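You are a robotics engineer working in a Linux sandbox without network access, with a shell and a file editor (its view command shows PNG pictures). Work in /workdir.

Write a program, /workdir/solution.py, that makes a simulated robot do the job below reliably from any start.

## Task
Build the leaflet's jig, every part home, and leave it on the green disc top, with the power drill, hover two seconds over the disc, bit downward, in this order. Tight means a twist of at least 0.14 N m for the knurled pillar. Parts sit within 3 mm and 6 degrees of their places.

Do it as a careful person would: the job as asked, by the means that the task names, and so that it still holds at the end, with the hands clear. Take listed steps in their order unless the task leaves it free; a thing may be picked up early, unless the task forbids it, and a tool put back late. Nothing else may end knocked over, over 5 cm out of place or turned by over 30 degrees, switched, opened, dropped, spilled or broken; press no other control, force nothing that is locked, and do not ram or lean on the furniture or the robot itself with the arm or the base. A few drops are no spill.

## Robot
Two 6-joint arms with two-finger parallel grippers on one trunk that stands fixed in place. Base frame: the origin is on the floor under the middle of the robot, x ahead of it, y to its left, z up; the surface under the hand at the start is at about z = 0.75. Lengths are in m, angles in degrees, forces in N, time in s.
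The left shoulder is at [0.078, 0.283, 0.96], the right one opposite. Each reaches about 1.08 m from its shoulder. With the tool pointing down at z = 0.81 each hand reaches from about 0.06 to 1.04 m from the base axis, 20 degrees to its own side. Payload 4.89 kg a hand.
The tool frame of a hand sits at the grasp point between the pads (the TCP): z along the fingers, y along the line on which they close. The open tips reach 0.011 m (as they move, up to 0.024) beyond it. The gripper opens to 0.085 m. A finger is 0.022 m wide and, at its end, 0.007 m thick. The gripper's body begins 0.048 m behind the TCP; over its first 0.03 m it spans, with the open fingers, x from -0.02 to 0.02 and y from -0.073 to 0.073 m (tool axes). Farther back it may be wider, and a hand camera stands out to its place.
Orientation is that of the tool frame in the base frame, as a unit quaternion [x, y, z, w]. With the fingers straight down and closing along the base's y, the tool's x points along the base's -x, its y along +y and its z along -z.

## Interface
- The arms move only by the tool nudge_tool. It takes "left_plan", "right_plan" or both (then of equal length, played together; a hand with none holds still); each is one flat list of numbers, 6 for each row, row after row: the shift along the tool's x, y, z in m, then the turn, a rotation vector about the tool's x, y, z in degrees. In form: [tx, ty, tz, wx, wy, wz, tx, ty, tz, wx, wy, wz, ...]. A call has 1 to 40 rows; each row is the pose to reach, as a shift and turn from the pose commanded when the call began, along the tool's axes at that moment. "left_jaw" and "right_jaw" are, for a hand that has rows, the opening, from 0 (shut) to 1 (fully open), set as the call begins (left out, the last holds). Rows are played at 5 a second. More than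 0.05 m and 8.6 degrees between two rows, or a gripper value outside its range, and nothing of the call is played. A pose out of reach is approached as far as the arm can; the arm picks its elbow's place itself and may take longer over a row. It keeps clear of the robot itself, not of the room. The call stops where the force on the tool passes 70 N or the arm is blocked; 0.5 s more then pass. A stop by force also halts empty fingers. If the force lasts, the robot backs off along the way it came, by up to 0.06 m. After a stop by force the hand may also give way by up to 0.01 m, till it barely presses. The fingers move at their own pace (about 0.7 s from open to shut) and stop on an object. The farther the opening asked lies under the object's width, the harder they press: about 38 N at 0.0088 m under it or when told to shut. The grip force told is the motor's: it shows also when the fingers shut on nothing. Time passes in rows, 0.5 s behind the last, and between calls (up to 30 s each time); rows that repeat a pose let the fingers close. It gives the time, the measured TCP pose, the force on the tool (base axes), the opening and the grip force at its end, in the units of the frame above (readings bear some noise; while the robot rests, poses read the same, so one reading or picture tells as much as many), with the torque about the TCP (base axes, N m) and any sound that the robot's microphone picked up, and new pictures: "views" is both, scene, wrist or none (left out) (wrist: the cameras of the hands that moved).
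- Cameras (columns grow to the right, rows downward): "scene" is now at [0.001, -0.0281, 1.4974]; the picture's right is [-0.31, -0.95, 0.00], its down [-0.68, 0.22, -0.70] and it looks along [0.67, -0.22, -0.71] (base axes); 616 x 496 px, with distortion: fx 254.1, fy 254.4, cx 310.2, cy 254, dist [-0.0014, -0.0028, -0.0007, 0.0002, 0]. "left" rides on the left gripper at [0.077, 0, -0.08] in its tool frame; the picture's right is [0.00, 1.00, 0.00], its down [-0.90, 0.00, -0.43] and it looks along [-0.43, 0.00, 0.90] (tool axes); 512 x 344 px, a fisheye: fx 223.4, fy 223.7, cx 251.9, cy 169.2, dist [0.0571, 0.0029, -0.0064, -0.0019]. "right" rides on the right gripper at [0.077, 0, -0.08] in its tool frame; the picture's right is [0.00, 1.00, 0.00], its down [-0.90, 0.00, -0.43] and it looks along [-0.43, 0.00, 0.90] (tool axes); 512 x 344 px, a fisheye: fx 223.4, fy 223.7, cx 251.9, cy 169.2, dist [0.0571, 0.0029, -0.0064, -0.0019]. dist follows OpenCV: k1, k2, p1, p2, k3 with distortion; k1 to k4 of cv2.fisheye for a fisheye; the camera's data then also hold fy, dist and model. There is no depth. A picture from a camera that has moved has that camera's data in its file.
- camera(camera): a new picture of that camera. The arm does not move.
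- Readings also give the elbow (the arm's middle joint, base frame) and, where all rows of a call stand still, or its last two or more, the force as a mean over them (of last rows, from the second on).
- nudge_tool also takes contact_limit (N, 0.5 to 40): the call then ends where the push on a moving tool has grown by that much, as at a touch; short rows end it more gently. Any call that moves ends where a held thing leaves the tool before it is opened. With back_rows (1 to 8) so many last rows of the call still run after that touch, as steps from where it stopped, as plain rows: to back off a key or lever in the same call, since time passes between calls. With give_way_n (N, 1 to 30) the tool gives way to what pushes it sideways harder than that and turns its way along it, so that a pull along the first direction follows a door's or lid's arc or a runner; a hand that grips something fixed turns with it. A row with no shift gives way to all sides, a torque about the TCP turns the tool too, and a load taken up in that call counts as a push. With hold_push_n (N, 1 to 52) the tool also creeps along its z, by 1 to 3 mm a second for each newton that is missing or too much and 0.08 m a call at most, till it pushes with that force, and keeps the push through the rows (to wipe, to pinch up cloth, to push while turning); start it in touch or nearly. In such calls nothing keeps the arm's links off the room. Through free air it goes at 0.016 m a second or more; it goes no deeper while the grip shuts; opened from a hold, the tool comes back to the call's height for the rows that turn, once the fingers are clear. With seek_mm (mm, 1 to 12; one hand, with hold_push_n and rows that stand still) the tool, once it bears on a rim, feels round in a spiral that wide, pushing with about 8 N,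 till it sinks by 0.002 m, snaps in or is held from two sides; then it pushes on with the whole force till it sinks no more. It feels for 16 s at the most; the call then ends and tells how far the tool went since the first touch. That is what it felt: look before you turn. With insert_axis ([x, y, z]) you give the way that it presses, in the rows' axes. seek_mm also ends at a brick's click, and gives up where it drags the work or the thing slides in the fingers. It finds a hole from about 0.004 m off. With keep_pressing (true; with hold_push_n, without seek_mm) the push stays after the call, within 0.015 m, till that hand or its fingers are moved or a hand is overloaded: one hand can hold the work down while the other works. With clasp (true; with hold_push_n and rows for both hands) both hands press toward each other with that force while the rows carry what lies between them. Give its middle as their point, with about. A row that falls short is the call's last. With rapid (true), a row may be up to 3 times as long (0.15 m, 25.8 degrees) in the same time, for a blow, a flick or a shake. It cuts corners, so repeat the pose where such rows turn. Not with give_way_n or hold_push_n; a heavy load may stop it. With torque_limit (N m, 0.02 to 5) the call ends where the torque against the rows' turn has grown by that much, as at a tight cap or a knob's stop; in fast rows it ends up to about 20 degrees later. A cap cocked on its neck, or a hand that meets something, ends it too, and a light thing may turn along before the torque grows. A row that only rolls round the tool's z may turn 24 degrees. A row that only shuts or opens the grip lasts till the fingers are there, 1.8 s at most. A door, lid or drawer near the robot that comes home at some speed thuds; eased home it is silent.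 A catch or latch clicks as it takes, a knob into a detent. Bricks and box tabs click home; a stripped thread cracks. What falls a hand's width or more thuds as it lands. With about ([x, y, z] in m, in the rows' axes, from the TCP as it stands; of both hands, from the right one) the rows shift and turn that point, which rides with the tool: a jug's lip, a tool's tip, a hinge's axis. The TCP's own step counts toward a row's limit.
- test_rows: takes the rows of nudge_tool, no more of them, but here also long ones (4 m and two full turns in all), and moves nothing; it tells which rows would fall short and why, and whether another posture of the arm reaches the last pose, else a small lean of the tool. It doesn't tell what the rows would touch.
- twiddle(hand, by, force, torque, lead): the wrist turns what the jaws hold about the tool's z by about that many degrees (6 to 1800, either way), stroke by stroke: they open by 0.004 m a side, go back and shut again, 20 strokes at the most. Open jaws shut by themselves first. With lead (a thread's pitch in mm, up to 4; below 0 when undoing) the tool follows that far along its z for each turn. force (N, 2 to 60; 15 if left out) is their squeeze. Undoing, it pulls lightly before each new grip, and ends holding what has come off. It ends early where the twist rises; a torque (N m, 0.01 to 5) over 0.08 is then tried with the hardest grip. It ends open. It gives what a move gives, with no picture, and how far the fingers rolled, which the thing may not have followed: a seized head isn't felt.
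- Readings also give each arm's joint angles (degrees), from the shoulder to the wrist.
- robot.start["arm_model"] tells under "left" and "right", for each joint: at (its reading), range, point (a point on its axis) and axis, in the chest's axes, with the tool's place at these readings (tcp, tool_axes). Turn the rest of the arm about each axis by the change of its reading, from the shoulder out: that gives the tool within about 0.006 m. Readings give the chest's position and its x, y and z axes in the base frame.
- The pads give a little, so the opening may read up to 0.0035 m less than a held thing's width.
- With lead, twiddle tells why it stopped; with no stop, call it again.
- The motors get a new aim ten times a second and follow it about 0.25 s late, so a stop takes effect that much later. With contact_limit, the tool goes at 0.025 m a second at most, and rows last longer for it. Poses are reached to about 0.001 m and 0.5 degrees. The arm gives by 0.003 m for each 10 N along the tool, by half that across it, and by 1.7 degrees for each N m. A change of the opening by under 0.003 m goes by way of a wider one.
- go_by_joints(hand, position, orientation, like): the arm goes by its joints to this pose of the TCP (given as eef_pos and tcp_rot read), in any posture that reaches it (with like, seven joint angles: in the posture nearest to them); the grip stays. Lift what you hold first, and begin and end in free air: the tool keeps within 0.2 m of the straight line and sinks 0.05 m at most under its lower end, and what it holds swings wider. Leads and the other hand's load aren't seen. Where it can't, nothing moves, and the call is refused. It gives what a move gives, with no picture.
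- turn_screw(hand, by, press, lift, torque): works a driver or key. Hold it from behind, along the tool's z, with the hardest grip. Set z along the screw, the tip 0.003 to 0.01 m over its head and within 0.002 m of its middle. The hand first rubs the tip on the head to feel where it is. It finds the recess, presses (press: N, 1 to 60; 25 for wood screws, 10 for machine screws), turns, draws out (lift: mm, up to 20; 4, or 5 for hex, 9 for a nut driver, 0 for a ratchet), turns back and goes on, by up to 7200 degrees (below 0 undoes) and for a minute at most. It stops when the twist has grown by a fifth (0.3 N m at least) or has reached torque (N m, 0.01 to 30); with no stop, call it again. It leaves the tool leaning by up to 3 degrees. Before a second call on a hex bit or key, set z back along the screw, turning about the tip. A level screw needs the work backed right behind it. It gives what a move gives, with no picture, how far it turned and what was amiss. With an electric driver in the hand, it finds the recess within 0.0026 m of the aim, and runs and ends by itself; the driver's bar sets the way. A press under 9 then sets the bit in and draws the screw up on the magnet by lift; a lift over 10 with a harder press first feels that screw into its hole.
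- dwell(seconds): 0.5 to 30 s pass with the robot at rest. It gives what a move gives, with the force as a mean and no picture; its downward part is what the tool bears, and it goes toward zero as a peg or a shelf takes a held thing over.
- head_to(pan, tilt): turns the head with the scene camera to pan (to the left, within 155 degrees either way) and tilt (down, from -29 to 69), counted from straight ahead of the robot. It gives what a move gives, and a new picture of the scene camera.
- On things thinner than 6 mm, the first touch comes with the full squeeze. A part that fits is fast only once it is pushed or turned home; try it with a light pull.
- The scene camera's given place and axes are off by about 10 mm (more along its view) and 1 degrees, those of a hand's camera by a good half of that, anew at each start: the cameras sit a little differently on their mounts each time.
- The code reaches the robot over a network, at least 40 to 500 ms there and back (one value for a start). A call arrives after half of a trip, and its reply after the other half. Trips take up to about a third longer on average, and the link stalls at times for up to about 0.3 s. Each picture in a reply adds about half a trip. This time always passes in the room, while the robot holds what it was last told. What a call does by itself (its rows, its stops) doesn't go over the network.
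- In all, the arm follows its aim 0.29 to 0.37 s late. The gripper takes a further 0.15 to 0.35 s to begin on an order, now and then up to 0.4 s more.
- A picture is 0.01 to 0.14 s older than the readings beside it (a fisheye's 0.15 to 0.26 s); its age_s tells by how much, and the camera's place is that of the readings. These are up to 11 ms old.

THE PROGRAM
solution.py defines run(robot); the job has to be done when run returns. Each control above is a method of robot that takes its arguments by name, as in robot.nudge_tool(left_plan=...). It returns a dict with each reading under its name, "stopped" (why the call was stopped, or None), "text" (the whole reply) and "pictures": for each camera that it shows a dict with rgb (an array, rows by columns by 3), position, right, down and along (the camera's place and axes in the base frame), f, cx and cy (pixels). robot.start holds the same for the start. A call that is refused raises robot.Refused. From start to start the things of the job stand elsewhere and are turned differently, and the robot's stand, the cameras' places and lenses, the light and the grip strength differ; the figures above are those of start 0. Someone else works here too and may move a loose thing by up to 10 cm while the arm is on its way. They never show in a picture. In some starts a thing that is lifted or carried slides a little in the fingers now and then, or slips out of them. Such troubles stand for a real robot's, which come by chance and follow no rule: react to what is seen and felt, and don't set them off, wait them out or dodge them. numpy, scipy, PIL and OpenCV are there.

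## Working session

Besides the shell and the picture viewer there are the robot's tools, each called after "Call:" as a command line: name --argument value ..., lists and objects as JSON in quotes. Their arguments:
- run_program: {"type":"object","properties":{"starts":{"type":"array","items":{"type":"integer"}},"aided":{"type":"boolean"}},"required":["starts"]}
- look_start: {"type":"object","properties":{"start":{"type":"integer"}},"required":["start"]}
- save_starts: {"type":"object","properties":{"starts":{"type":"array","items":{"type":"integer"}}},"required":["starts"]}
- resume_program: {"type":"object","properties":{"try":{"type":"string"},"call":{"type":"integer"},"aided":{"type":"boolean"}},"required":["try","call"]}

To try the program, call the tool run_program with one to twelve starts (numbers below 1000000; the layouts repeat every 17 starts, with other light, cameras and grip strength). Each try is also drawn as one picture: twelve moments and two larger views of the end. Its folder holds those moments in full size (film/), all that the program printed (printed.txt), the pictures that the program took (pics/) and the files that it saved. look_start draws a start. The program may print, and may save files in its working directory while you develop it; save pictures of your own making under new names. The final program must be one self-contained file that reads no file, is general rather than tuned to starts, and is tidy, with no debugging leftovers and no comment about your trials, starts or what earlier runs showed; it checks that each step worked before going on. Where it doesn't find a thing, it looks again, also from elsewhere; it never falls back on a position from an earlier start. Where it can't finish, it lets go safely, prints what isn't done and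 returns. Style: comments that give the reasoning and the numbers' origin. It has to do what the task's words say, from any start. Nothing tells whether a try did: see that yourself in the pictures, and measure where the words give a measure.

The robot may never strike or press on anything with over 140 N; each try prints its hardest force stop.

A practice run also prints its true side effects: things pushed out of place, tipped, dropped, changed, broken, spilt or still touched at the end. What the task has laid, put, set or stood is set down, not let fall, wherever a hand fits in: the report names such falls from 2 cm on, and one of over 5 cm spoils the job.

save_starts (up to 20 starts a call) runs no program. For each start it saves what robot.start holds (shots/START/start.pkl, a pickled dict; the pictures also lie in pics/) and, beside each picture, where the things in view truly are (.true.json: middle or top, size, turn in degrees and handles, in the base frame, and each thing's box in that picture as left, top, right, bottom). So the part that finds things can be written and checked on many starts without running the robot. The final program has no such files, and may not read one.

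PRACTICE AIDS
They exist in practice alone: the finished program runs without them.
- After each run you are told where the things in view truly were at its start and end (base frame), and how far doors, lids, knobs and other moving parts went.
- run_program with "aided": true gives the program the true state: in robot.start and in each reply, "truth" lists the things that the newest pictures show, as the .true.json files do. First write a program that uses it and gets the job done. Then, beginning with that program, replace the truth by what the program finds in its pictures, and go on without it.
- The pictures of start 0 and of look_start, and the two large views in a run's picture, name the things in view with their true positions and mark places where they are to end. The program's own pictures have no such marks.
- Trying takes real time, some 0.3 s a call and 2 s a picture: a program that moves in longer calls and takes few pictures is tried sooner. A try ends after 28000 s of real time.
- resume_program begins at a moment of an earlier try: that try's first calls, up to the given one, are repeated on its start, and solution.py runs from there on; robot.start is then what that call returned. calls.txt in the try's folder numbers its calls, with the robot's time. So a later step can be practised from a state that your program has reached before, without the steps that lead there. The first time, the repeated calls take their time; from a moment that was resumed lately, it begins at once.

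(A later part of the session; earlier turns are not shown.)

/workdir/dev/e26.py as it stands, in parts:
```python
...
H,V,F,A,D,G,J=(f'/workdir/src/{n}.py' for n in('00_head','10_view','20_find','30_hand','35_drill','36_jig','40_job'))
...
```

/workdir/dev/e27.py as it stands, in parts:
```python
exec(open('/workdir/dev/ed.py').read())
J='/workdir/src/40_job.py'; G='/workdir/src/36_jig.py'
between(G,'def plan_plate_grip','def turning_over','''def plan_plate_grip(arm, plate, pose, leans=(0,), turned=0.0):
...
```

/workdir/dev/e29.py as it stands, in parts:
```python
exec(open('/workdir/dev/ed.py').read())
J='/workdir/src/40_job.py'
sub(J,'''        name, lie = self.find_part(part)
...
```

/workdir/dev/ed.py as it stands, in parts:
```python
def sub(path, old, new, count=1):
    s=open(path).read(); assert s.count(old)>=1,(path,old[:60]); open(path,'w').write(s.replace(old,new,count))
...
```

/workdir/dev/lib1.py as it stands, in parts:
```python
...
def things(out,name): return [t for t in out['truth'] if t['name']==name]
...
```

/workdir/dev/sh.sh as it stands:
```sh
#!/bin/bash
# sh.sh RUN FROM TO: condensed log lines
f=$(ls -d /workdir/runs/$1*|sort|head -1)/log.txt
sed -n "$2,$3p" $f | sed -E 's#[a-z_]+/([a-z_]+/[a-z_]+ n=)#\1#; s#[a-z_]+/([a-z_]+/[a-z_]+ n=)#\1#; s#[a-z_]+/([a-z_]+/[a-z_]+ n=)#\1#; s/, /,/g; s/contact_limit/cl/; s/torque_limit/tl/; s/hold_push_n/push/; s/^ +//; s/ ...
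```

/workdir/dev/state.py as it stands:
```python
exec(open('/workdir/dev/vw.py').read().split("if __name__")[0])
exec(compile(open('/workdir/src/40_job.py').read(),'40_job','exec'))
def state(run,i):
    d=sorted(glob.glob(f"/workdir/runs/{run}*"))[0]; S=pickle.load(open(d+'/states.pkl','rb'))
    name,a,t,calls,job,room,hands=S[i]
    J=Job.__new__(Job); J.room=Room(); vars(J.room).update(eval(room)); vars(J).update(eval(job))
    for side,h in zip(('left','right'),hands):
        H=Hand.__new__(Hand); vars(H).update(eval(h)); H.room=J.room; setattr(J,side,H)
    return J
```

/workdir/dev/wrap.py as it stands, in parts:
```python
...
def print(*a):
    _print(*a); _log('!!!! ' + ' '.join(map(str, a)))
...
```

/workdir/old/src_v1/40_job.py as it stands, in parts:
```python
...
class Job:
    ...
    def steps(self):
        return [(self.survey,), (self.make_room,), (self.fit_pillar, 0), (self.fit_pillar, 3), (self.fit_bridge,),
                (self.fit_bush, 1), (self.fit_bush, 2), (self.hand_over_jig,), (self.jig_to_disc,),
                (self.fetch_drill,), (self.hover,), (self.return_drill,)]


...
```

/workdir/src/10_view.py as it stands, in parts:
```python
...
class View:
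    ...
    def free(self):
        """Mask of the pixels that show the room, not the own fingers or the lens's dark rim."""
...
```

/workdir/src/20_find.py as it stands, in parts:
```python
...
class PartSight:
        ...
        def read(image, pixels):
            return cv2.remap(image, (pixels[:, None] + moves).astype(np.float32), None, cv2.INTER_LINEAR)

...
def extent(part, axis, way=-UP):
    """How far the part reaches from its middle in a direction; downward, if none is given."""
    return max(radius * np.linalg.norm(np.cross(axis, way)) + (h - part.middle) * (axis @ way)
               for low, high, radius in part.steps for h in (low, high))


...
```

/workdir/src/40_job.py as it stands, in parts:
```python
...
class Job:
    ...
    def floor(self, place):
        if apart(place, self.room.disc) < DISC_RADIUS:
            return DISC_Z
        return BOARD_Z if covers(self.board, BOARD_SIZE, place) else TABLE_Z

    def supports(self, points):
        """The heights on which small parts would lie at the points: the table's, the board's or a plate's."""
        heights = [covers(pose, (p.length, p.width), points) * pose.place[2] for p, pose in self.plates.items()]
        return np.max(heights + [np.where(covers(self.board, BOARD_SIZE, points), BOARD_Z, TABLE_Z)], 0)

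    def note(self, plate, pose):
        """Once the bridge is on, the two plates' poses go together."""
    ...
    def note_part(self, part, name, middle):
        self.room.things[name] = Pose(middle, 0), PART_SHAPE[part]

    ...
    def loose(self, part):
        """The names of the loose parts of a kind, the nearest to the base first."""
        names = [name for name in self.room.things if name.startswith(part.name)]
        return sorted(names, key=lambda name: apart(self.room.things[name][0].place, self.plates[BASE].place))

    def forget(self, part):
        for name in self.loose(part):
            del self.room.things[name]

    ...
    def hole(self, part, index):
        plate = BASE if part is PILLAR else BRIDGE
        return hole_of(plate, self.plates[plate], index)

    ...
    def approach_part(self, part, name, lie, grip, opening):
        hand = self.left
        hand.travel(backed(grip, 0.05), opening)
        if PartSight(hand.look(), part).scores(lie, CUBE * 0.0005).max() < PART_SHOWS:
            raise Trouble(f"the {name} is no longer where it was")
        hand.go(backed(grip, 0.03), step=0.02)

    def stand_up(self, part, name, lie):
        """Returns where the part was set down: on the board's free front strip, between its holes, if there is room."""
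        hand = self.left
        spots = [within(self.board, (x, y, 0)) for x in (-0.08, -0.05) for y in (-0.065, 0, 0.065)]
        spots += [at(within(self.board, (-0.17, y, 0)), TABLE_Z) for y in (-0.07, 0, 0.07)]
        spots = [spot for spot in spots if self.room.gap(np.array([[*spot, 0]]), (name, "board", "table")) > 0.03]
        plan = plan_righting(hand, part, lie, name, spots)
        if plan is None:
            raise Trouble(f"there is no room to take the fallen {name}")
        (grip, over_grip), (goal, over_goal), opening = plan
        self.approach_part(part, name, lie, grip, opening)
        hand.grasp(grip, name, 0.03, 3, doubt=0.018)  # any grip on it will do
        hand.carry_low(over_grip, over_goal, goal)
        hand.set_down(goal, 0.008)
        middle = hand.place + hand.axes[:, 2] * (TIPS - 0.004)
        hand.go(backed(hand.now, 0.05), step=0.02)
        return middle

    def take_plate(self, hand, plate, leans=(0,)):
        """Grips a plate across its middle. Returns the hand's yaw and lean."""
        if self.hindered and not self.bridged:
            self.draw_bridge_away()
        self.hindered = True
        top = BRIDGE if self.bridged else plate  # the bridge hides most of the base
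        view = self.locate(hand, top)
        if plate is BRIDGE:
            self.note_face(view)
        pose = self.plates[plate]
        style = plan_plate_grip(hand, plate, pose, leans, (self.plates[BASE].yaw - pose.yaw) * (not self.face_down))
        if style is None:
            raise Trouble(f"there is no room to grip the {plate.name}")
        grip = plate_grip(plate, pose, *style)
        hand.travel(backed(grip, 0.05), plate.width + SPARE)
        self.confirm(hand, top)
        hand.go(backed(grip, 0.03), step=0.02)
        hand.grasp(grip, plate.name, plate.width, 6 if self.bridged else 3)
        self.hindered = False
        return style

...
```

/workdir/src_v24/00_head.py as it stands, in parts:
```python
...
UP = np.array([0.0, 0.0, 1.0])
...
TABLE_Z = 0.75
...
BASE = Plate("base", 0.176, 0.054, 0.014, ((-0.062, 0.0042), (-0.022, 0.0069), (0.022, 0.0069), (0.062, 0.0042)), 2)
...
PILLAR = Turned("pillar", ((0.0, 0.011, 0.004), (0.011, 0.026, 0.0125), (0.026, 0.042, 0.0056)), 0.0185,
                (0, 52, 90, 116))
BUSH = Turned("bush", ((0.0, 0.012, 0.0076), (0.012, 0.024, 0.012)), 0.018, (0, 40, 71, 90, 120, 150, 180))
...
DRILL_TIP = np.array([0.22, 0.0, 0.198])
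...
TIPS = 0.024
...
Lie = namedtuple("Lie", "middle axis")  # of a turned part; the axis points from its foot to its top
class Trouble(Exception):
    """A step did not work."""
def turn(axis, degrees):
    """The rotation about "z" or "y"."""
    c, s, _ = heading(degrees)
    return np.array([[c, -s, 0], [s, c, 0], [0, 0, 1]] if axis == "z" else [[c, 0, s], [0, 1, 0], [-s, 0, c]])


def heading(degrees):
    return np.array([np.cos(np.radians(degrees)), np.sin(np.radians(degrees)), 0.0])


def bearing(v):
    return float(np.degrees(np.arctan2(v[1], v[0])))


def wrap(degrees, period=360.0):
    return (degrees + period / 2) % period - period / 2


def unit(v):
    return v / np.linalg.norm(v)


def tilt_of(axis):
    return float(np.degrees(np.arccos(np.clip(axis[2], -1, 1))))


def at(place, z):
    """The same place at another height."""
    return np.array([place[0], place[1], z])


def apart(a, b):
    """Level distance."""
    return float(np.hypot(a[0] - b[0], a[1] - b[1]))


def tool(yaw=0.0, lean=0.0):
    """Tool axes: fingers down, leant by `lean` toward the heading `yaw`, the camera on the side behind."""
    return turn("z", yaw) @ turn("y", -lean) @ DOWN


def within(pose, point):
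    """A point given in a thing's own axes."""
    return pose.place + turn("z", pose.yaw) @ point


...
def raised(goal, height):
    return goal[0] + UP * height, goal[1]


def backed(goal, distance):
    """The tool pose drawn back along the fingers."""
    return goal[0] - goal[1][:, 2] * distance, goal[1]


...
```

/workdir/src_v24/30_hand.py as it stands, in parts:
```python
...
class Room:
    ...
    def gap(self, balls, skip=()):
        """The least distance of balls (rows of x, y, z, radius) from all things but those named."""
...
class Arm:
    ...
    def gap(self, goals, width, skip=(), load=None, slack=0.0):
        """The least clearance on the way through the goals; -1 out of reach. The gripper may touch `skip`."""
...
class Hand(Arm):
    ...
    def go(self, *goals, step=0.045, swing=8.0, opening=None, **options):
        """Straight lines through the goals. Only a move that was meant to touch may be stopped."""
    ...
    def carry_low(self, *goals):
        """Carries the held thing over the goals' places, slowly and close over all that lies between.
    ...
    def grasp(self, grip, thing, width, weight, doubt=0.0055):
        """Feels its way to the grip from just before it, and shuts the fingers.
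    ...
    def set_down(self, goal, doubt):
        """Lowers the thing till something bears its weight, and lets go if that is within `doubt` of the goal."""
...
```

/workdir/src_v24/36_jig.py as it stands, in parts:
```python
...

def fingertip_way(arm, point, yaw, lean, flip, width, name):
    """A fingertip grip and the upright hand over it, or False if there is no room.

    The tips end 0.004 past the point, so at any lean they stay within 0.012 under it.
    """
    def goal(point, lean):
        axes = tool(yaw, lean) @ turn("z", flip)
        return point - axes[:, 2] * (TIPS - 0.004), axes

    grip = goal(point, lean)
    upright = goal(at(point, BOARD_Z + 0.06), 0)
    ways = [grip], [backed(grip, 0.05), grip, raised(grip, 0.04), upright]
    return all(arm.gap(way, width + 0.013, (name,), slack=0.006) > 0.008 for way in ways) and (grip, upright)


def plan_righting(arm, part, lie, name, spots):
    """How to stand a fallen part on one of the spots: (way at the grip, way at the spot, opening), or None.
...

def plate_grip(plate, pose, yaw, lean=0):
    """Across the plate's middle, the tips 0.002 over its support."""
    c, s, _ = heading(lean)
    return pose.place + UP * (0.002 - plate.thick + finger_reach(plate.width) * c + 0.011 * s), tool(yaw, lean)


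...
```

```bash
cd /workdir && T=1 W=200 X='travel/go\|look_at/rest\|^spot_\|^score\|approach_part' dev/sh.sh 033_start83 226 345
```

```text
==== fit_pillar (3,) t=376.3
(v 40) TRUE jig base [0.755,0.21,0.777] yaw -101.0 tilt 0
TRUE jig bridge [0.683,0.21,0.776] yaw -90.0 tilt 0
TRUE pillar [0.767,0.271,0.794] yaw 124.0 tilt 0
TRUE jig board [0.69,0.209,0.76] yaw -90.0 tilt 0
match_plate [0.6839,0.2094,0.782] -90.3 [0.88,0.33,0.39,0.88]
(v 41) TRUE pillar [0.503,0.287,0.771] yaw 108.0 tilt 0
match_plate [0.7562,0.2103,0.784] -101.5 [0.76,0.07,0.31,0.76]
(v 42 43) fit_part [0.5045,0.2878,0.7685] tilt 0 az 0 [0.36,0.32] 
(v 44) 403.5 l feel/go n=12 {'cl': 6} p=[0.5043,0.2882,0.7873] yaw=0.1 lean=0.0 F=[0.1,0.6,-0.5] T=[-0.01,-0.01,-0.03] w=0.0463 g=0.0 
405.3 l grasp/rest n=3 0.016 p=[0.5042,0.2883,0.7874] yaw=0.1 lean=0.0 F=[-0.1,0.1,-0.0] T=[-0.01,-0.02,-0.03] w=0.025 g=26.7 
406.8 l carry_low/go n=2  p=[0.5055,0.2887,0.7945] yaw=0.1 lean=0.0 F=[-0.3,0.7,0.7] T=[0.0,0.0,-0.02] w=0.0243 g=16.7 
414.5 l carry_low/go n=20 {'cl': 4} p=[0.6409,0.2098,0.8254] yaw=-25.5 lean=0.2 F=[-0.4,0.2,-0.4] T=[0.0,-0.01,0.01] w=0.0243 g=26.9 
420.4 l carry_low/go n=16 {'cl': 4} p=[0.7437,0.1473,0.8334] yaw=-44.9 lean=0.2 F=[-0.4,-0.1,-0.9] T=[0.01,-0.02,-0.02] w=0.0243 g=27.1 
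(v 45) TRUE pillar [0.743,0.148,0.81] yaw 57.0 tilt 3
match_plate [0.7563,0.2106,0.784] -101.3 [0.49,0.19,0.28,0.48]
422.1 l enter/go n=2  p=[0.7444,0.1493,0.8333] yaw=-44.9 lean=0.3 F=[1.4,-1.1,-0.5] T=[0.02,-0.03,0.0] w=0.0243 g=27.2 
424.1 l feel/go n=9 {'cl': 4} p=[0.744,0.1496,0.8224] yaw=-44.9 lean=0.2 F=[0.2,-0.6,-1.0] T=[0.06,-0.13,-0.03] w=0.0243 g=27.3 ["row 6: touch
441.5 l enter/rest n=4 {'push': 6,'seek_mm': 4} p=[0.7418,0.1492,0.8207] yaw=-44.7 lean=0.2 F=[-0.3,-0.2,5.1] T=[-0.04,-0.07,0.01] w=0.0243 g=26.8 ['the left tool went since the first touch: [-0.0021,
!!!! fit pillar: the pillar 2 did not go in
446.0 l put_back/go n=18  p=[0.6152,0.228,0.8251] yaw=-21.7 lean=0.3 F=[0.2,0.0,-1.4] T=[0.0,0.03,-0.04] w=0.0243 g=27.0 
450.0 l put_back/go n=16  p=[0.5102,0.2859,0.8046] yaw=-2.6 lean=0.6 F=[1.2,-0.8,-1.3] T=[0.0,0.02,-0.05] w=0.0243 g=26.6 
451.2 l set_down/go n=2  p=[0.5036,0.2893,0.8048] yaw=-1.4 lean=0.4 F=[0.2,0.8,-1.7] T=[0.0,0.0,0.01] w=0.0243 g=26.3 
453.2 l feel/go n=11 {'cl': 3} p=[0.5045,0.2889,0.7929] yaw=-1.4 lean=0.4 F=[-0.6,-0.1,0.4] T=[0.02,0.01,0.0] w=0.0243 g=27.0 ["row 6: touch
455.2 l let_go/rest n=3 0.032 p=[0.5045,0.2889,0.7929] yaw=-0.9 lean=0.4 F=[0.1,-0.0,0.3] T=[0.01,-0.02,-0.01] w=0.0329 g=0.0 
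456.6 l feel/go n=3 {'cl': 8} p=[0.5057,0.2885,0.7872] yaw=-0.9 lean=0.4 F=[-1.2,0.0,0.7] T=[-0.01,0.0,-0.01] w=0.0329 g=0.0 
458.4 l let_go/rest n=3 0.046 p=[0.5056,0.2885,0.7872] yaw=-0.9 lean=0.4 F=[-0.1,0.1,-0.0] T=[-0.01,-0.01,0.0] w=0.0466 g=0.0 
459.8 l withdraw/go n=3  p=[0.5046,0.289,0.8263] yaw=-0.9 lean=0.4 F=[-0.2,-0.3,0.6] T=[-0.03,-0.01,-0.02] w=0.0466 g=0.1 
(v 46) TRUE jig base [0.748,0.214,0.783] yaw -106.0 tilt 7
TRUE jig bridge [0.684,0.211,0.776] yaw -90.0 tilt 0
TRUE pillar [0.507,0.288,0.771] yaw 99.0 tilt 0
TRUE pillar [0.767,0.274,0.798] yaw 119.0 tilt 7
TRUE jig board [0.692,0.211,0.76] yaw -90.0 tilt 0
match_plate [0.6856,0.2106,0.782] -90.1 [0.81,0.29,0.38,0.81]
(v 47) match_plate [0.7488,0.2095,0.784] -105.6 [0.23,0.06,0.25,0.41]
(v 48 49 50 51 52) fit_part [0.5074,0.2883,0.7685] tilt 0 az 0 [0.37,0.32] 
(v 53) 495.4 l feel/go n=12 {'cl': 6} p=[0.5084,0.288,0.7875] yaw=0.1 lean=0.4 F=[-0.3,0.0,-0.1] T=[-0.02,-0.02,-0.01] w=0.0464 g=0.1 
497.3 l grasp/rest n=3 0.016 p=[0.5083,0.288,0.7875] yaw=0.1 lean=0.4 F=[-0.0,-0.1,0.2] T=[0.0,-0.02,-0.02] w=0.0249 g=27.0 
498.9 l carry_low/go n=2  p=[0.5082,0.288,0.7943] yaw=0.1 lean=0.4 F=[0.2,0.6,-1.1] T=[0.04,0.01,-0.01] w=0.0249 g=26.3 
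506.2 l carry_low/go n=20 {'cl': 4} p=[0.6398,0.2099,0.8221] yaw=-35.0 lean=0.3 F=[1.1,0.0,-0.3] T=[-0.05,-0.02,0.0] w=0.0249 g=27.0 
511.8 l carry_low/go n=15 {'cl': 4} p=[0.7317,0.1497,0.8353] yaw=-59.7 lean=0.3 F=[-0.2,0.3,0.2] T=[0.02,0.02,0.02] w=0.0249 g=26.9 
(v 54) TRUE pillar [0.731,0.151,0.819] yaw 39.0 tilt 0
match_plate [0.7502,0.2089,0.784] -105.2 [0.26,0.25,0.29,0.3]
513.6 l enter/go n=2  p=[0.7328,0.1493,0.8349] yaw=-59.7 lean=0.3 F=[-0.5,0.7,-0.3] T=[0.0,0.04,-0.01] w=0.0249 g=26.6 
515.2 l feel/go n=10 {'cl': 4} p=[0.733,0.1478,0.8289] yaw=-59.7 lean=0.3 F=[-0.2,0.0,0.6] T=[0.02,-0.01,0.03] w=0.0249 g=26.7 ["row 5: touch
521.3 l enter/rest n=4 {'push': 6,'seek_mm': 4} p=[0.7319,0.1513,0.8225] yaw=-59.7 lean=0.4 F=[0.4,-0.0,4.3] T=[0.03,0.01,-0.01] w=0.0249 g=26.5 ['the left tool went since the first touch: [-0.0015,0.
523.3 l let_go/rest n=3 0.037 p=[0.7319,0.1513,0.8225] yaw=-59.7 lean=0.4 F=[0.1,-0.0,-0.0] T=[0.01,-0.01,-0.01] w=0.0367 g=0.0 
526.7 l fit_pillar/go n=13  p=[0.734,0.1528,0.817] yaw=30.0 lean=0.6 F=[4.2,2.4,7.9] T=[0.19,0.1,-0.12] w=0.0373 g=0.8 
527.9 l screw/go n=2  p=[0.734,0.1525,0.8168] yaw=30.0 lean=0.7 F=[5.4,3.7,13.6] T=[0.34,0.18,-0.12] w=0.0378 g=2.3 
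530.1 l screw/stroke n=10 0.0{'tl': 0.1} p=[0.732,0.1517,0.8183] yaw=28.4 lean=1.2 F=[0.1,-3.8,1.9] T=[-0.02,-0.04,0.05] w=0.025 g=32.0 ['row 5: the torque grew by the amount asked
532.1 l tighten/rest n=3 0.036 p=[0.7322,0.1527,0.8172] yaw=28.7 lean=1.0 F=[-0.3,-0.9,0.9] T=[0.0,0.01,-0.04] w=0.0365 g=0.1 
533.4 l tighten/go n=2  p=[0.7328,0.1528,0.8174] yaw=30.1 lean=0.1 F=[-1.6,4.1,12.6] T=[0.24,0.31,-0.08] w=0.0377 g=4.1 
535.4 l tighten/rest n=3 0.0 p=[0.7329,0.1525,0.8181] yaw=30.0 lean=0.5 F=[-0.3,1.8,12.9] T=[0.18,0.34,-0.02] w=0.0248 g=32.6 
536.3 l screw/tighten n=1  p=[0.7329,0.1522,0.8181] yaw=29.2 lean=0.3 F=[-3.5,1.2,16.4] T=[0.18,0.45,0.17] w=0.0248 g=31.5 
537.4 l screw/tighten n=1  p=[0.733,0.152,0.8181] yaw=27.8 lean=0.3 F=[-4.3,1.5,18.0] T=[0.16,0.44,0.25] w=0.0248 g=32.3 
538.4 l screw/tighten n=1  p=[0.7331,0.1517,0.8181] yaw=26.2 lean=0.1 F=[-3.5,1.0,17.9] T=[0.16,0.43,0.26] w=0.0248 g=31.8 
539.4 l screw/tighten n=1  p=[0.7333,0.1515,0.818] yaw=24.5 lean=0.4 F=[-2.4,-0.2,17.5] T=[0.19,0.36,0.24] w=0.0248 g=31.9 
540.4 l screw/tighten n=1  p=[0.7331,0.1516,0.818] yaw=23.3 lean=0.1 F=[-2.1,0.7,17.9] T=[0.12,0.39,0.24] w=0.0248 g=32.2 
542.6 l tighten/rest n=3 0.036 p=[0.7333,0.1516,0.8173] yaw=23.3 lean=0.1 F=[0.1,-0.3,0.7] T=[0.04,0.01,0.02] w=0.0362 g=0.1 
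TIGHT True 0.17 0.25 0.26 0.24 0.24
544.0 l fit_pillar/rest n=3 0.04 p=[0.7333,0.1515,0.8173] yaw=23.3 lean=0.1 F=[0.0,-0.2,0.2] T=[-0.03,-0.01,-0.01] w=0.04 g=0.0 
545.6 l fit_pillar/go n=4  p=[0.7327,0.1539,0.853] yaw=23.5 lean=0.2 F=[-0.8,-1.1,0.6] T=[0.01,-0.05,-0.02] w=0.04 g=0.1 
548.8 l feel/go n=10 {'cl': 4} p=[0.7328,0.149,0.8524] yaw=30.2 lean=0.2 F=[-0.1,0.5,1.6] T=[0.01,0.01,-0.01] w=0.0 g=23.5 ["row 4: touch
550.4 l over_seat/go n=4  p=[0.7331,0.149,0.8826] yaw=30.2 lean=0.2 F=[-0.1,0.3,-0.6] T=[-0.01,0.03,0.01] w=0.0 g=23.3 
over_seat 13.4
!!!! fit pillar: the pillar is not down on the base
(v 55) TRUE jig base [0.75,0.209,0.783] yaw -110.0 tilt 7
TRUE jig bridge [0.682,0.21,0.776] yaw -92.0 tilt 0
TRUE pillar [0.731,0.151,0.808] yaw 35.0 tilt 7
TRUE pillar [0.773,0.267,0.798] yaw 115.0 tilt 7
match_plate [0.6836,0.2104,0.782] -91.6 [0.86,0.3,0.39,0.86]
(v 56) match_plate [0.7512,0.2072,0.784] -109.9 [0.38,0.24,0.09,0.38]
566.5 l feel/go n=10 {'cl': 4} p=[0.7297,0.1474,0.8528] yaw=30.1 lean=0.1 F=[-0.4,0.3,1.7] T=[-0.02,-0.01,-0.02] w=0.0 g=25.6 ["row 4: touch
568.1 l over_seat/go n=4  p=[0.7296,0.1484,0.8822] yaw=30.1 lean=0.3 F=[-0.2,0.4,-0.2] T=[0.0,-0.01,-0.01] w=0.0 g=25.7 
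over_seat 13.8
```

```bash
cd /workdir && grep -n "TRUE power\|!!!!\|====" runs/033_start82/log.txt | cut -c1-120; grep -l plan_righting dev/*.py; cat > dev/q36.py <<'E'
exec(open('/workdir/dev/state.py').read())
J=state('033_start65',1); H=J.left; print(J.drill, within(J.drill,DRILL_TIP), J.board,{k:v[0].place for k,v in J.room.things.items()})
J.room.things.pop('pillar 2')
def why(point,yaw,lean,flip,width):
    axes = tool(yaw, lean) @ turn("z", flip); grip=(point - axes[:, 2] * (TIPS - 0.004), axes)
    out={}
    allt=dict(J.room.things)
    for k in allt:
        J.room.things={k:allt[k]}; out[k]=round(H.gap([grip],width+0.013,('table',),slack=0.006),3)
    J.room.things=allt
    return {k:v for k,v in out.items() if v<0.012}, bool(fingertip_way(H,point,yaw,lean,flip,width,'x'))
for lean in (-45,-30,-15,0,15,30,45,60):
    for flip in (0,180): print(lean,flip,why(np.array([0.6727,0.182,0.7823]),153,lean,flip,0.025))
E
OMP_NUM_THREADS=1 python3 dev/q36.py
```

```text
1:==== survey () t=0.0
11:        TRUE power drill [0.856, 0.017, 0.888] yaw 147.0 tilt 180
49:==== fit_pillar (0,) t=62.0
125:==== fit_pillar (3,) t=203.9
200:==== fit_bridge () t=348.9
235:==== fit_bush (1,) t=389.3
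254:!!!! fit bush: the bush 1 slipped out of the fingers
305:!!!! fit bush: the bush 1 slipped out of the fingers
314:        TRUE power drill [0.855, 0.016, 0.888] yaw 149.0 tilt 180
366:!!!! fit bush: injected drop
429:==== fit_bush (2,) t=720.6
455:!!!! fit bush: injected drop
543:==== <lambda> () t=927.9
544:==== <lambda> () t=927.9
545:==== return_drill () t=927.9
546:==== clear_hands () t=927.9
dev/e22.py
dev/plan4.py
dev/q35.py
Pose(place=array([0.8531, 0.0149, 0.75  ]), yaw=146.8982082134266) [0.6688 0.135  0.948 ] Pose(place=array([0.7357, 0.2575, 0.77  ]), yaw=0.0) {'base': array([0.8161, 0.2601, 0.784 ]), 'bridge': array([0.7332, 0.2602, 0.782 ]), 'board': array([0.7357, 0.2575, 0.77  ]), 'drill': array([0.8531, 0.0149, 0.75  ]), 'pillar 1': array([0.6512, 0.35  , 0.7885]), 'pillar 2': array([0.6512, 0.29  , 0.7885]), 'bush 1': array([0.5702, 0.266 , 0.7685]), 'bush 2': array([0.5792, 0.1235, 0.7685])}
-45 0 ({'board': 0.011}, False)
-45 180 ({'board': 0.011, 'bush 1': 0.011}, False)
-30 0 ({}, False)
-30 180 ({}, False)
-15 0 ({}, False)
-15 180 ({}, False)
0 0 ({'drill': 0.002}, False)
0 180 ({'drill': 0.002}, False)
15 0 ({'drill': 0.0}, False)
15 180 ({'drill': 0.0}, False)
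30 0 ({'drill': -0.013}, False)
30 180 ({'drill': -0.013}, False)
45 0 ({'bridge': 0.01, 'board': 0.011, 'drill': -0.015}, False)
45 180 ({'bridge': 0.01, 'board': 0.011, 'drill': -0.015}, False)
60 0 ({'base': -1.0, 'bridge': -1.0, 'board': -1.0, 'drill': -1.0, 'pillar 1': -1.0, 'bush 1': -1.0, 'bush 2': -1.0}, False)
60 180 ({'base': -1.0, 'bridge': -1.0, 'board': -1.0, 'drill': -1.0, 'pillar 1': -1.0, 'bush 1': -1.0, 'bush 2': -1.0}, False)
```

```bash
cd /workdir && X='^spot_\|^score' dev/sh.sh 033_start82 278 322
```

```text
450.3 l feel/go n=11 {'cl': 6} p=[0.5958,0.3022,0.7787] yaw=-23.3 lean=0.0 F=[0.1,-0.1,-0.2] w=0.0363 g=0.0 
452.1 l grasp/rest n=3 0.008 p=[0.5958,0.3022,0.7787] yaw=-23.3 lean=0.0 F=[0.1,0.3,0.0] w=0.0239 g=38.7 
454.1 l carry_low/go n=5  p=[0.5958,0.3021,0.809] yaw=-23.3 lean=0.0 F=[-0.2,0.0,-0.8] w=0.0239 g=39.2 
460.2 l carry_low/go n=20 {'cl': 4} p=[0.6405,0.2293,0.8129] yaw=13.4 lean=0.3 F=[-0.4,-0.4,-0.3] w=0.0239 g=38.7 
464.2 l carry_low/go n=13 {'cl': 4} p=[0.6611,0.1977,0.8135] yaw=30.4 lean=0.3 F=[0.2,-0.1,-0.4] w=0.0239 g=39.0 
465.4 l set_down/go n=2  p=[0.6607,0.1968,0.8135] yaw=30.4 lean=0.3 F=[-0.2,0.5,-0.6] w=0.0239 g=38.3 
467.4 l feel/go n=10 {'cl': 3} p=[0.6606,0.1968,0.7998] yaw=30.4 lean=0.3 F=[0.6,-0.3,0.8] w=0.0239 g=38.8 ["row 7: touch
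469.2 l let_go/rest n=3 0.036 p=[0.6605,0.1968,0.7998] yaw=30.4 lean=0.3 F=[0.1,0.2,0.2] w=0.0365 g=0.0 
470.8 l stand_up/go n=4  p=[0.6604,0.1969,0.8495] yaw=30.4 lean=0.3 F=[-0.7,-0.2,0.6] w=0.0365 g=0.1 
472.3 l travel/go n=3  p=[0.7168,0.2528,0.8686] yaw=44.9 lean=0.3 F=[0.1,-0.5,0.2] w=0.0365 g=0.0 
474.5 l look_at/rest n=3 0.085 p=[0.7169,0.2527,0.8685] yaw=44.9 lean=0.3 F=[-0.1,0.1,0.2] w=0.0852 g=0.1 
(v 40) TRUE bush [0.662,0.198,0.781] yaw -150.0 tilt 90
478.3 l travel/go n=14  p=[0.6364,0.2176,0.8911] yaw=-45.0 lean=0.3 F=[0.3,0.8,0.2] w=0.0852 g=0.0 
(v 41) fit_part [0.6581,0.2047,0.7827] tilt 84 az 120 [0.72,0.63] 
488.6 l travel/go n=7 0.037 p=[0.6331,0.2457,0.8357] yaw=-60.1 lean=42.1 F=[-0.1,0.3,0.7] w=0.037 g=0.0 
(v 42) 490.1 l approach_part/go n=3  p=[0.6405,0.2348,0.8197] yaw=-60.2 lean=42.0 F=[-0.2,0.6,-0.4] w=0.037 g=0.1 
493.4 l feel/go n=12 {'cl': 6} p=[0.6518,0.2163,0.7977] yaw=-60.1 lean=42.0 F=[0.0,1.0,0.2] w=0.037 g=0.1 
495.3 l grasp/rest n=3 0.008 p=[0.6517,0.2163,0.7977] yaw=-60.2 lean=42.0 F=[-0.3,0.2,0.1] w=0.0219 g=38.8 
497.1 l carry_low/go n=3  p=[0.6519,0.2168,0.8118] yaw=-60.2 lean=42.0 F=[-0.2,-0.5,-0.6] w=0.0219 g=38.8 
502.0 l carry_low/go n=20 {'cl': 4} p=[0.6589,0.2015,0.8151] yaw=-24.8 lean=0.4 F=[0.3,0.1,0.0] w=0.0219 g=38.7 
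504.8 l carry_low/go n=20 {'cl': 4} p=[0.6608,0.1986,0.8171] yaw=7.3 lean=0.3 F=[-0.1,0.4,0.3] w=0.009 g=0.2 ["row 11: touch
506.2 l check/rest n=3  p=[0.6608,0.1986,0.8171] yaw=7.2 lean=0.3 F=[0.0,0.1,0.3] w=0.009 g=0.5 
508.2 l let_go/rest n=3 0.037 p=[0.6608,0.1986,0.8171] yaw=7.2 lean=0.3 F=[-0.2,-0.1,0.0] w=0.037 g=0.1 
!!!! fit bush: the bush 1 slipped out of the fingers
509.8 l withdraw/go n=4  p=[0.6606,0.1987,0.8567] yaw=6.7 lean=0.3 F=[-0.5,0.6,-0.2] w=0.037 g=0.1 
511.2 l withdraw/go n=3  p=[0.66,0.1985,0.8963] yaw=6.2 lean=0.2 F=[-0.5,-0.9,1.4] w=0.037 g=0.0 
512.6 l withdraw/go n=3  p=[0.6596,0.1975,0.9362] yaw=5.7 lean=0.3 F=[0.2,0.6,-0.3] w=0.037 g=0.1 
516.3 l travel/go n=14  p=[0.8063,0.216,0.8982] yaw=-96.2 lean=0.3 F=[0.8,0.5,-1.1] w=0.037 g=0.0 
518.5 l look_at/rest n=3 0.085 p=[0.8062,0.2159,0.8983] yaw=-96.2 lean=0.2 F=[0.1,0.2,0.1] w=0.0852 g=0.0 
(v 43) TRUE bush [0.654,0.2,0.781] yaw -101.0 tilt 90
TRUE bush [0.581,0.127,0.762] yaw 143.0 tilt 0
TRUE power drill [0.855,0.016,0.888] yaw 149.0 tilt 180
TRUE drill battery [0.84,0.026,0.776] yaw 149.0 tilt 180
match_plate [0.8109,0.2642,0.811] -95.9 [0.78,0.38,0.36,0.78]
522.3 l travel/go n=13  p=[0.6748,0.3429,1.0539] yaw=-0.3 lean=0.3 F=[-0.7,0.2,0.0] w=0.0852 g=0.1 
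(v 44) 524.4 l travel/go n=5  p=[0.6737,0.1829,1.0548] yaw=-0.3 lean=0.3 F=[0.1,0.0,0.0] w=0.0852 g=0.2 
(v 45) 526.4 l travel/go n=5  p=[0.6718,0.041,1.0543] yaw=-0.3 lean=0.2 F=[0.0,-0.4,0.0] w=0.0852 g=0.0 
```

```bash
cd /workdir && cat dev/resume.py; cat > dev/q37.py <<'E'
# how often can a fallen part be stood up? simulated over all layouts
exec(open('/workdir/dev/state.py').read())
from multiprocessing import Pool
import collections
runs={}
for d in sorted(glob.glob('/workdir/runs/03[0-3]*')):
    runs[int(d.split('start')[1])%17]=os.path.basename(d)
def spots_of(J,name):
    if hasattr(J,'spots'): return J.spots(name)
    spots = [within(J.board, (x, y, 0)) for x in (-0.08, -0.05) for y in (-0.065, 0, 0.065)]
    spots += [at(within(J.board, (-0.17, y, 0)), TABLE_Z) for y in (-0.07, 0, 0.07)]
    return [spot for spot in spots if J.room.gap(np.array([[*spot, 0]]), (name, "board", "table")) > 0.03]
def one(arg):
    lay,k=arg; rng=np.random.default_rng(lay*1000+k)
    J=state(runs[lay],1); H=J.left; part=(PILLAR,BUSH)[k%2]; name=J.loose(part)[0]
    src=J.room.things.pop(name)[0].place
    if part is BUSH:
        J.forget(PILLAR); J.fitted={(PILLAR,0),(PILLAR,3)}; J.bridged=True; J.note(BASE,J.plates[BASE])
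    dst=J.hole(part,0 if part is PILLAR else 1)+rng.choice([0,1])*(J.hole(part,3 if part is PILLAR else 2)-J.hole(part,0 if part is PILLAR else 1))
    while True:
        p=src+(dst-src)*rng.uniform()+np.array([*rng.normal(0,0.04,2),0])
        tilt=rng.choice([90,90,116,52] if part is PILLAR else [90,90,71,40,180]); axis=turn('z',rng.uniform(0,360))@turn('y',tilt)@UP
        f=J.supports(p+np.array([0.008*heading(a) for a in range(0,360,45)]))
        if f.min()!=f.max(): continue
        lie=Lie(at(p,f[0]+extent(part,axis)),axis)
        balls=np.array([[*(lie.middle+axis*((lo+hi)/2-part.middle)),min(r,(hi-lo)/2+0.004)] for lo,hi,r in part.steps])
        if J.room.gap(balls,('table',))>-0.001: break
    first=lie; t=time.process_time(); out='loop'; dist=0
    for n in range(3):
        J.note_part(part,name,lie.middle)
        plan=plan_righting(H,part,lie,name,spots_of(J,name))
        if plan is None: out='none%d'%n; break
        grip,goal=plan[0][0],plan[1][0]
        axis=goal[1]@grip[1].T@lie.axis; p=goal[0]+goal[1][:,2]*(TIPS-0.004); dist+=apart(p,lie.middle)
        if tilt_of(axis)<5: out='ok%d'%(n+1); break
        if plan[2]!=2*part.steps[1][2]+0.013 and abs(axis@goal[1][:,1])>0.5: axis=goal[1][:,1]*np.sign(axis@goal[1][:,1])
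        axis=unit(at(axis,0)); lie=Lie(at(p,J.floor(p)+0.0125),axis)
    return lay,k,part.name,out,first.middle,tilt,bearing(first.axis),time.process_time()-t,dist
if __name__=='__main__':
    N=int(sys.argv[1])
    with Pool(2) as p: R=p.map(one,[(l,k) for l in sorted(runs) for k in range(N)],4)
    print(len(runs),collections.Counter(r[3] for r in R),'time',np.mean([r[7] for r in R]),max(r[7] for r in R),'dist',np.mean([r[8] for r in R]))
    print('by layout',collections.Counter(r[0] for r in R if not r[3].startswith('ok')))
    for r in [r for r in R if not r[3].startswith('ok')][:int(sys.argv[2])]: print(r[:4],np.round(r[4],3),r[5],round(r[6]))
E
OMP_NUM_THREADS=1 timeout 560 python3 dev/q37.py 40 0
```

```text
# resume.py RUN [INDEX]: lists the steps' states, or writes dev/extra.py that resumes at one
import sys,glob,pickle
d=glob.glob(f'/workdir/runs/{sys.argv[1]}*')[0]; S=pickle.load(open(d+'/states.pkl','rb'))
if len(sys.argv)<3:
    for i,s in enumerate(S): print(i,s[:4])
else:
    name,a,t,calls,job,room,hands=S[int(sys.argv[2])]
    open('/workdir/dev/extra.py','w').write(f'''
def _init(self, robot):
    self.robot, self.room = robot, Room()
    vars(self.room).update({room}); vars(self).update({job})
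    for side, d in zip(('left','right'), ({hands[0]}, {hands[1]})):
        h = Hand.__new__(Hand); vars(h).update(d); h.robot, h.room = robot, self.room; setattr(self, side, h); h.read(robot.start) if side+'_eef_pos' in robot.start else None
        if not hasattr(h, 'reply'): h.reply = robot.start; h.read(robot.dwell(seconds=0.5))
Job.__init__ = _init
_CALLS[0] = {calls}
_steps = Job.steps
def _steps2(self):
    s = _steps(self); i = [(x[0].__name__, repr(x[1:])) for x in s].index(({name!r}, {a!r})); return s[i:]
Job.steps = _steps2
''')
    print(d.split('/')[-1],'call',calls,name,a,t)
15 Counter({'ok1': 356, 'ok2': 160, 'none0': 78, 'loop': 6}) time 0.18045884186500008 1.1233643950000012 dist 0.09973447649967597
by layout Counter({4: 15, 5: 13, 14: 11, 0: 9, 8: 7, 2: 6, 3: 4, 1: 3, 12: 3, 13: 3, 15: 3, 16: 3, 11: 2, 9: 1, 10: 1})
```

```bash
cd /workdir && cat >> dev/q37.py <<'E'
    import matplotlib
E
python3 - <<'E'
s=open('/workdir/dev/q37.py').read().replace("    import matplotlib\n","")
s=s.replace("    return lay,k,part.name,out,first.middle,tilt,bearing(first.axis),time.process_time()-t,dist",
"""    t=time.process_time()-t; free=[]
    if out=='none0':
        for other in list(J.room.things):
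            if other in (name,'board'): continue
            keep=J.room.things.pop(other)
            if plan_righting(H,part,lie,name,spots_of(J,name)): free.append(other.split()[0])
            J.room.things[other]=keep
    return lay,k,part.name,out,first.middle,tilt,bearing(first.axis),t,dist,tuple(sorted(free)),first.middle-J.board.place""")
s=s.replace("    for r in [r for r in R if not","    print(collections.Counter(r[9] for r in R if r[3]=='none0'))\n    for r in [r for r in R if not").replace("print(r[:4],np.round(r[4],3),r[5],round(r[6]))","print(*r[:4],np.round(r[10],3),r[5],round(r[6]),*r[9])")
open('/workdir/dev/q37.py','w').write(s)
E
OMP_NUM_THREADS=1 timeout 560 python3 dev/q37.py 40 30
```

```text
15 Counter({'ok1': 356, 'ok2': 160, 'none0': 78, 'loop': 6}) time 0.14790267315333325 1.2152063529999992 dist 0.09973447649967597
by layout Counter({4: 15, 5: 13, 14: 11, 0: 9, 8: 7, 2: 6, 3: 4, 1: 3, 12: 3, 13: 3, 15: 3, 16: 3, 11: 2, 9: 1, 10: 1})
Counter({('drill',): 32, (): 22, ('base',): 16, ('bridge',): 7, ('base', 'bridge'): 1})
0 1 bush none0 [ 0.073 -0.035  0.054] 71 112 drill
0 6 pillar none0 [-0.133  0.079 -0.005] 116 -117
0 7 bush none0 [ 0.035 -0.062  0.019] 40 108
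0 13 bush none0 [ 0.132 -0.023 -0.014] 180 -5
0 15 bush none0 [-0.033 -0.066  0.019] 40 -154 drill
0 18 pillar none0 [ 0.055 -0.062  0.026] 90 -11 drill
0 23 bush none0 [-0.025 -0.098  0.019] 40 -125 drill
0 28 pillar none0 [ 0.035 -0.08   0.015] 52 -136 drill
0 39 bush none0 [-0.043 -0.072  0.013] 71 -151 drill
1 5 bush none0 [0.033 0.023 0.013] 71 -75 base
1 18 pillar none0 [-0.038 -0.048  0.015] 116 -126 bridge
1 21 bush none0 [-0.014 -0.166 -0.008] 90 63 drill
2 2 pillar none0 [ 0.073 -0.066  0.029] 52 -111 drill
2 11 bush none0 [ 0.009 -0.104  0.019] 40 -124 drill
2 14 pillar none0 [0.035 0.058 0.015] 52 -75 base
2 21 bush none0 [0.033 0.018 0.019] 40 -135 base
2 35 bush none0 [ 0.07  -0.027  0.053] 90 -116 drill
2 38 pillar none0 [ 0.16  -0.068 -0.005] 116 -44 drill
3 13 bush none0 [-0.005 -0.076  0.012] 90 -111 drill
3 23 bush none0 [0.03  0.022 0.012] 90 -60 base
3 30 pillar none0 [ 0.131 -0.098 -0.008] 90 115
3 39 bush none0 [ 0.042 -0.094  0.012] 90 -69 drill
4 1 bush none0 [-0.024 -0.075  0.012] 90 1 drill
4 2 pillar none0 [-0.016 -0.094  0.015] 116 13 drill
4 3 bush none0 [-0.039 -0.097  0.012] 90 -160 drill
4 4 pillar none0 [ 0.018 -0.157 -0.008] 90 -2 drill
4 5 bush none0 [-0.028 -0.113  0.012] 90 37 drill
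4 8 pillar none0 [-0.01  -0.118  0.012] 90 -94 drill
4 9 bush none0 [ 0.006 -0.083  0.012] 90 -108 drill
4 12 pillar none0 [ 0.065 -0.113  0.012] 90 178 drill
```

```bash
cd /workdir && python3 - <<'E'
exec(open('dev/ed.py').read())
between('src/36_jig.py','def fingertip_way(','def plate_grip(','''def fingertips(point, axes):
    """A grip with the tips 0.004 past the point, so that at any lean they stay within 0.012 under it."""
    return point - axes[:, 2] * (TIPS - 0.004), axes


def ways_to_move(part, lie):
    """Grips on a fallen part, the best first: (grip, width, yaw and flip of the hand, lean, height and yaws to end at).

    The hand leans toward the part's foot to take it and the other way to stand it, by about half of the tilt
    each time. Where that can't be done at once, the part is first laid on its side, across the arm's line.
    """
    tilt = tilt_of(lie.axis)
    yaws = [bearing(-lie.axis)] if 9 < tilt < 171 else range(0, 360, 45)
    point = lie.middle + UP * max(0.0125 - extent(part, lie.axis), 0)
    for spin, (end, height, ends), off, flip, yaw in itertools.product(
            (0, 14, -14), ((0, part.middle, range(0, 360, 30)), (90, 0.0125, (-60, 60))),
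            (0, 10, -10, 20, -20, 30, -30, 45, -45), (180, 0), yaws):
        if abs(tilt - end) / 2 + abs(off) < 66:  # the part is round, so the grip may be spun round its axis
            axes = Rotation.from_rotvec(lie.axis * spin, degrees=True).as_matrix() @ tool(yaw, (tilt - end) / 2 + off)
            yield (fingertips(point, axes @ turn("z", flip)), 2 * part.steps[1][2], yaw, flip,
                   (end - tilt) / 2 + off, height, ends)
    # With no room beside its flanks, it is taken by its ends or askew; the fingers then turn it as they shut.
    for lean, off, flip in itertools.product((0, 20, -20, 35, -35), (0, 15, -15, 30, -30, 45, -45, 60, -60, 75, -75),
                                             (0, 180)):
        line = heading(yaws[0] + off)
        ahead, behind = extent(part, lie.axis, line), extent(part, lie.axis, -line)
        between, yaw = point + line * (ahead - behind) / 2 - UP * 0.004 * (lean == 0), yaws[0] + off + 90
        yield fingertips(between, tool(yaw, lean) @ turn("z", flip)), ahead + behind, yaw, flip, lean, 0.0125, (150, 30)


def plan_righting(arm, part, lie, name, spots):
    """How to get a fallen part onto one of the spots: (the grip, the goals from there on, the opening), or None.

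    The hand comes upright on its way to the spot, and turns only there.
    """
    def clear(*goals):
        return arm.gap(list(goals), width + spare, (name,), slack=0.006) > need

    for spare, need in ((0.013, 0.008), (0.007, 0.006)):  # the pictures place a part within 0.002
        for grip, width, yaw, flip, lean, height, ends in ways_to_move(part, lie):
            if not (clear(grip) and clear(backed(grip, 0.05), grip, raised(grip, 0.025))):
                continue
            for spot, end in itertools.product(spots, sorted(ends, key=lambda end: abs(wrap(end - yaw)))):
                way = [fingertips(spot + UP * z, tool(*pose) @ turn("z", flip))
                       for z, pose in ((0.04, (yaw, 0)), (0.04, (end, 0)), (height, (end, lean)))]
                if (clear(way[2]) and clear(raised(grip, 0.025), way[0])
                        and clear(*way[:2], raised(way[2], 0.025), way[2], backed(way[2], 0.05))):
                    return grip, way, width + spare
    return None


''')
between('src/40_job.py','    def stand_up(','    def take_plate(','''    def spots(self, name):
        """Free places on the board's front strip, between its holes, and before it; those far from the bit first."""
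        spots = [within(self.board, (x, y, 0)) for x in (-0.08, -0.05) for y in (-0.065, 0, 0.065)]
        spots += [at(within(self.board, (-0.17, y, 0)), TABLE_Z) for y in (-0.07, 0, 0.07)]
        spots = [spot for spot in spots if self.room.gap(np.array([[*spot, 0]]), (name, "board", "table")) > 0.03]
        return sorted(spots, key=lambda spot: -min(apart(spot, within(self.drill, DRILL_TIP)), 0.14))

    def stand_up(self, part, name, lie):
        """Returns where the part was set down."""
        hand = self.left
        plan = plan_righting(hand, part, lie, name, self.spots(name))
        if plan is None:
            raise Trouble(f"there is no room to take the {name}")
        grip, way, opening = plan
        self.approach_part(part, name, lie, grip, opening)
        hand.grasp(grip, name, 0.03, 3, doubt=0.018)  # any grip on it will do
        hand.carry_low(*way)
        hand.set_down(way[-1], 0.008)
        middle = hand.place + hand.axes[:, 2] * (TIPS - 0.004)
        hand.go(backed(hand.now, 0.05), step=0.02)
        return middle

''')
sub('dev/q37.py','grip,goal=plan[0][0],plan[1][0]','''grip,goal=plan[0],plan[1][-1]
        H.place,H.axes=at(lie.middle,1.05)+(-0.05,0.03,0),tool(0)
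        if not H.way(H.now,backed(grip,0.05),plan[2]): out='noway%d'%n; break''')
sub('dev/q37.py',"if plan[2]!=2*part.steps[1][2]+0.013 and abs","if abs")
E
OMP_NUM_THREADS=1 timeout 570 python3 dev/q37.py 40 40
```

```text
15 Counter({'ok1': 389, 'ok2': 193, 'noway0': 9, 'none0': 5, 'ok3': 4}) time 0.3963636765316663 42.19696910900001 dist 0.12190755315345451
by layout Counter({5: 8, 0: 1, 3: 1, 4: 1, 11: 1, 13: 1, 14: 1})
Counter({(): 3, ('bridge', 'bush', 'bush'): 1, ('base',): 1})
0 13 bush none0 [ 0.132 -0.023 -0.014] 180 -5
3 30 pillar none0 [ 0.131 -0.098 -0.008] 90 115
4 32 pillar none0 [-0.045 -0.146 -0.005] 116 145 bridge bush bush
5 0 pillar noway0 [ 0.172 -0.013 -0.005] 52 -110
5 6 pillar noway0 [ 0.208  0.096 -0.005] 52 169
5 8 pillar noway0 [ 0.221 -0.009 -0.005] 116 0
5 10 pillar noway0 [ 0.273 -0.003 -0.008] 90 -37
5 22 pillar noway0 [ 0.212  0.05  -0.008] 90 -61
5 26 pillar noway0 [ 0.213  0.042 -0.005] 116 34
5 30 pillar noway0 [ 0.267  0.019 -0.008] 90 152
5 34 pillar noway0 [ 0.231  0.033 -0.008] 90 -124
11 3 bush none0 [-0.129 -0.033 -0.008] 90 -72
13 1 bush none0 [ 0.145 -0.025 -0.008] 90 21 base
14 16 pillar noway0 [ 0.168 -0.147 -0.008] 90 -47
```

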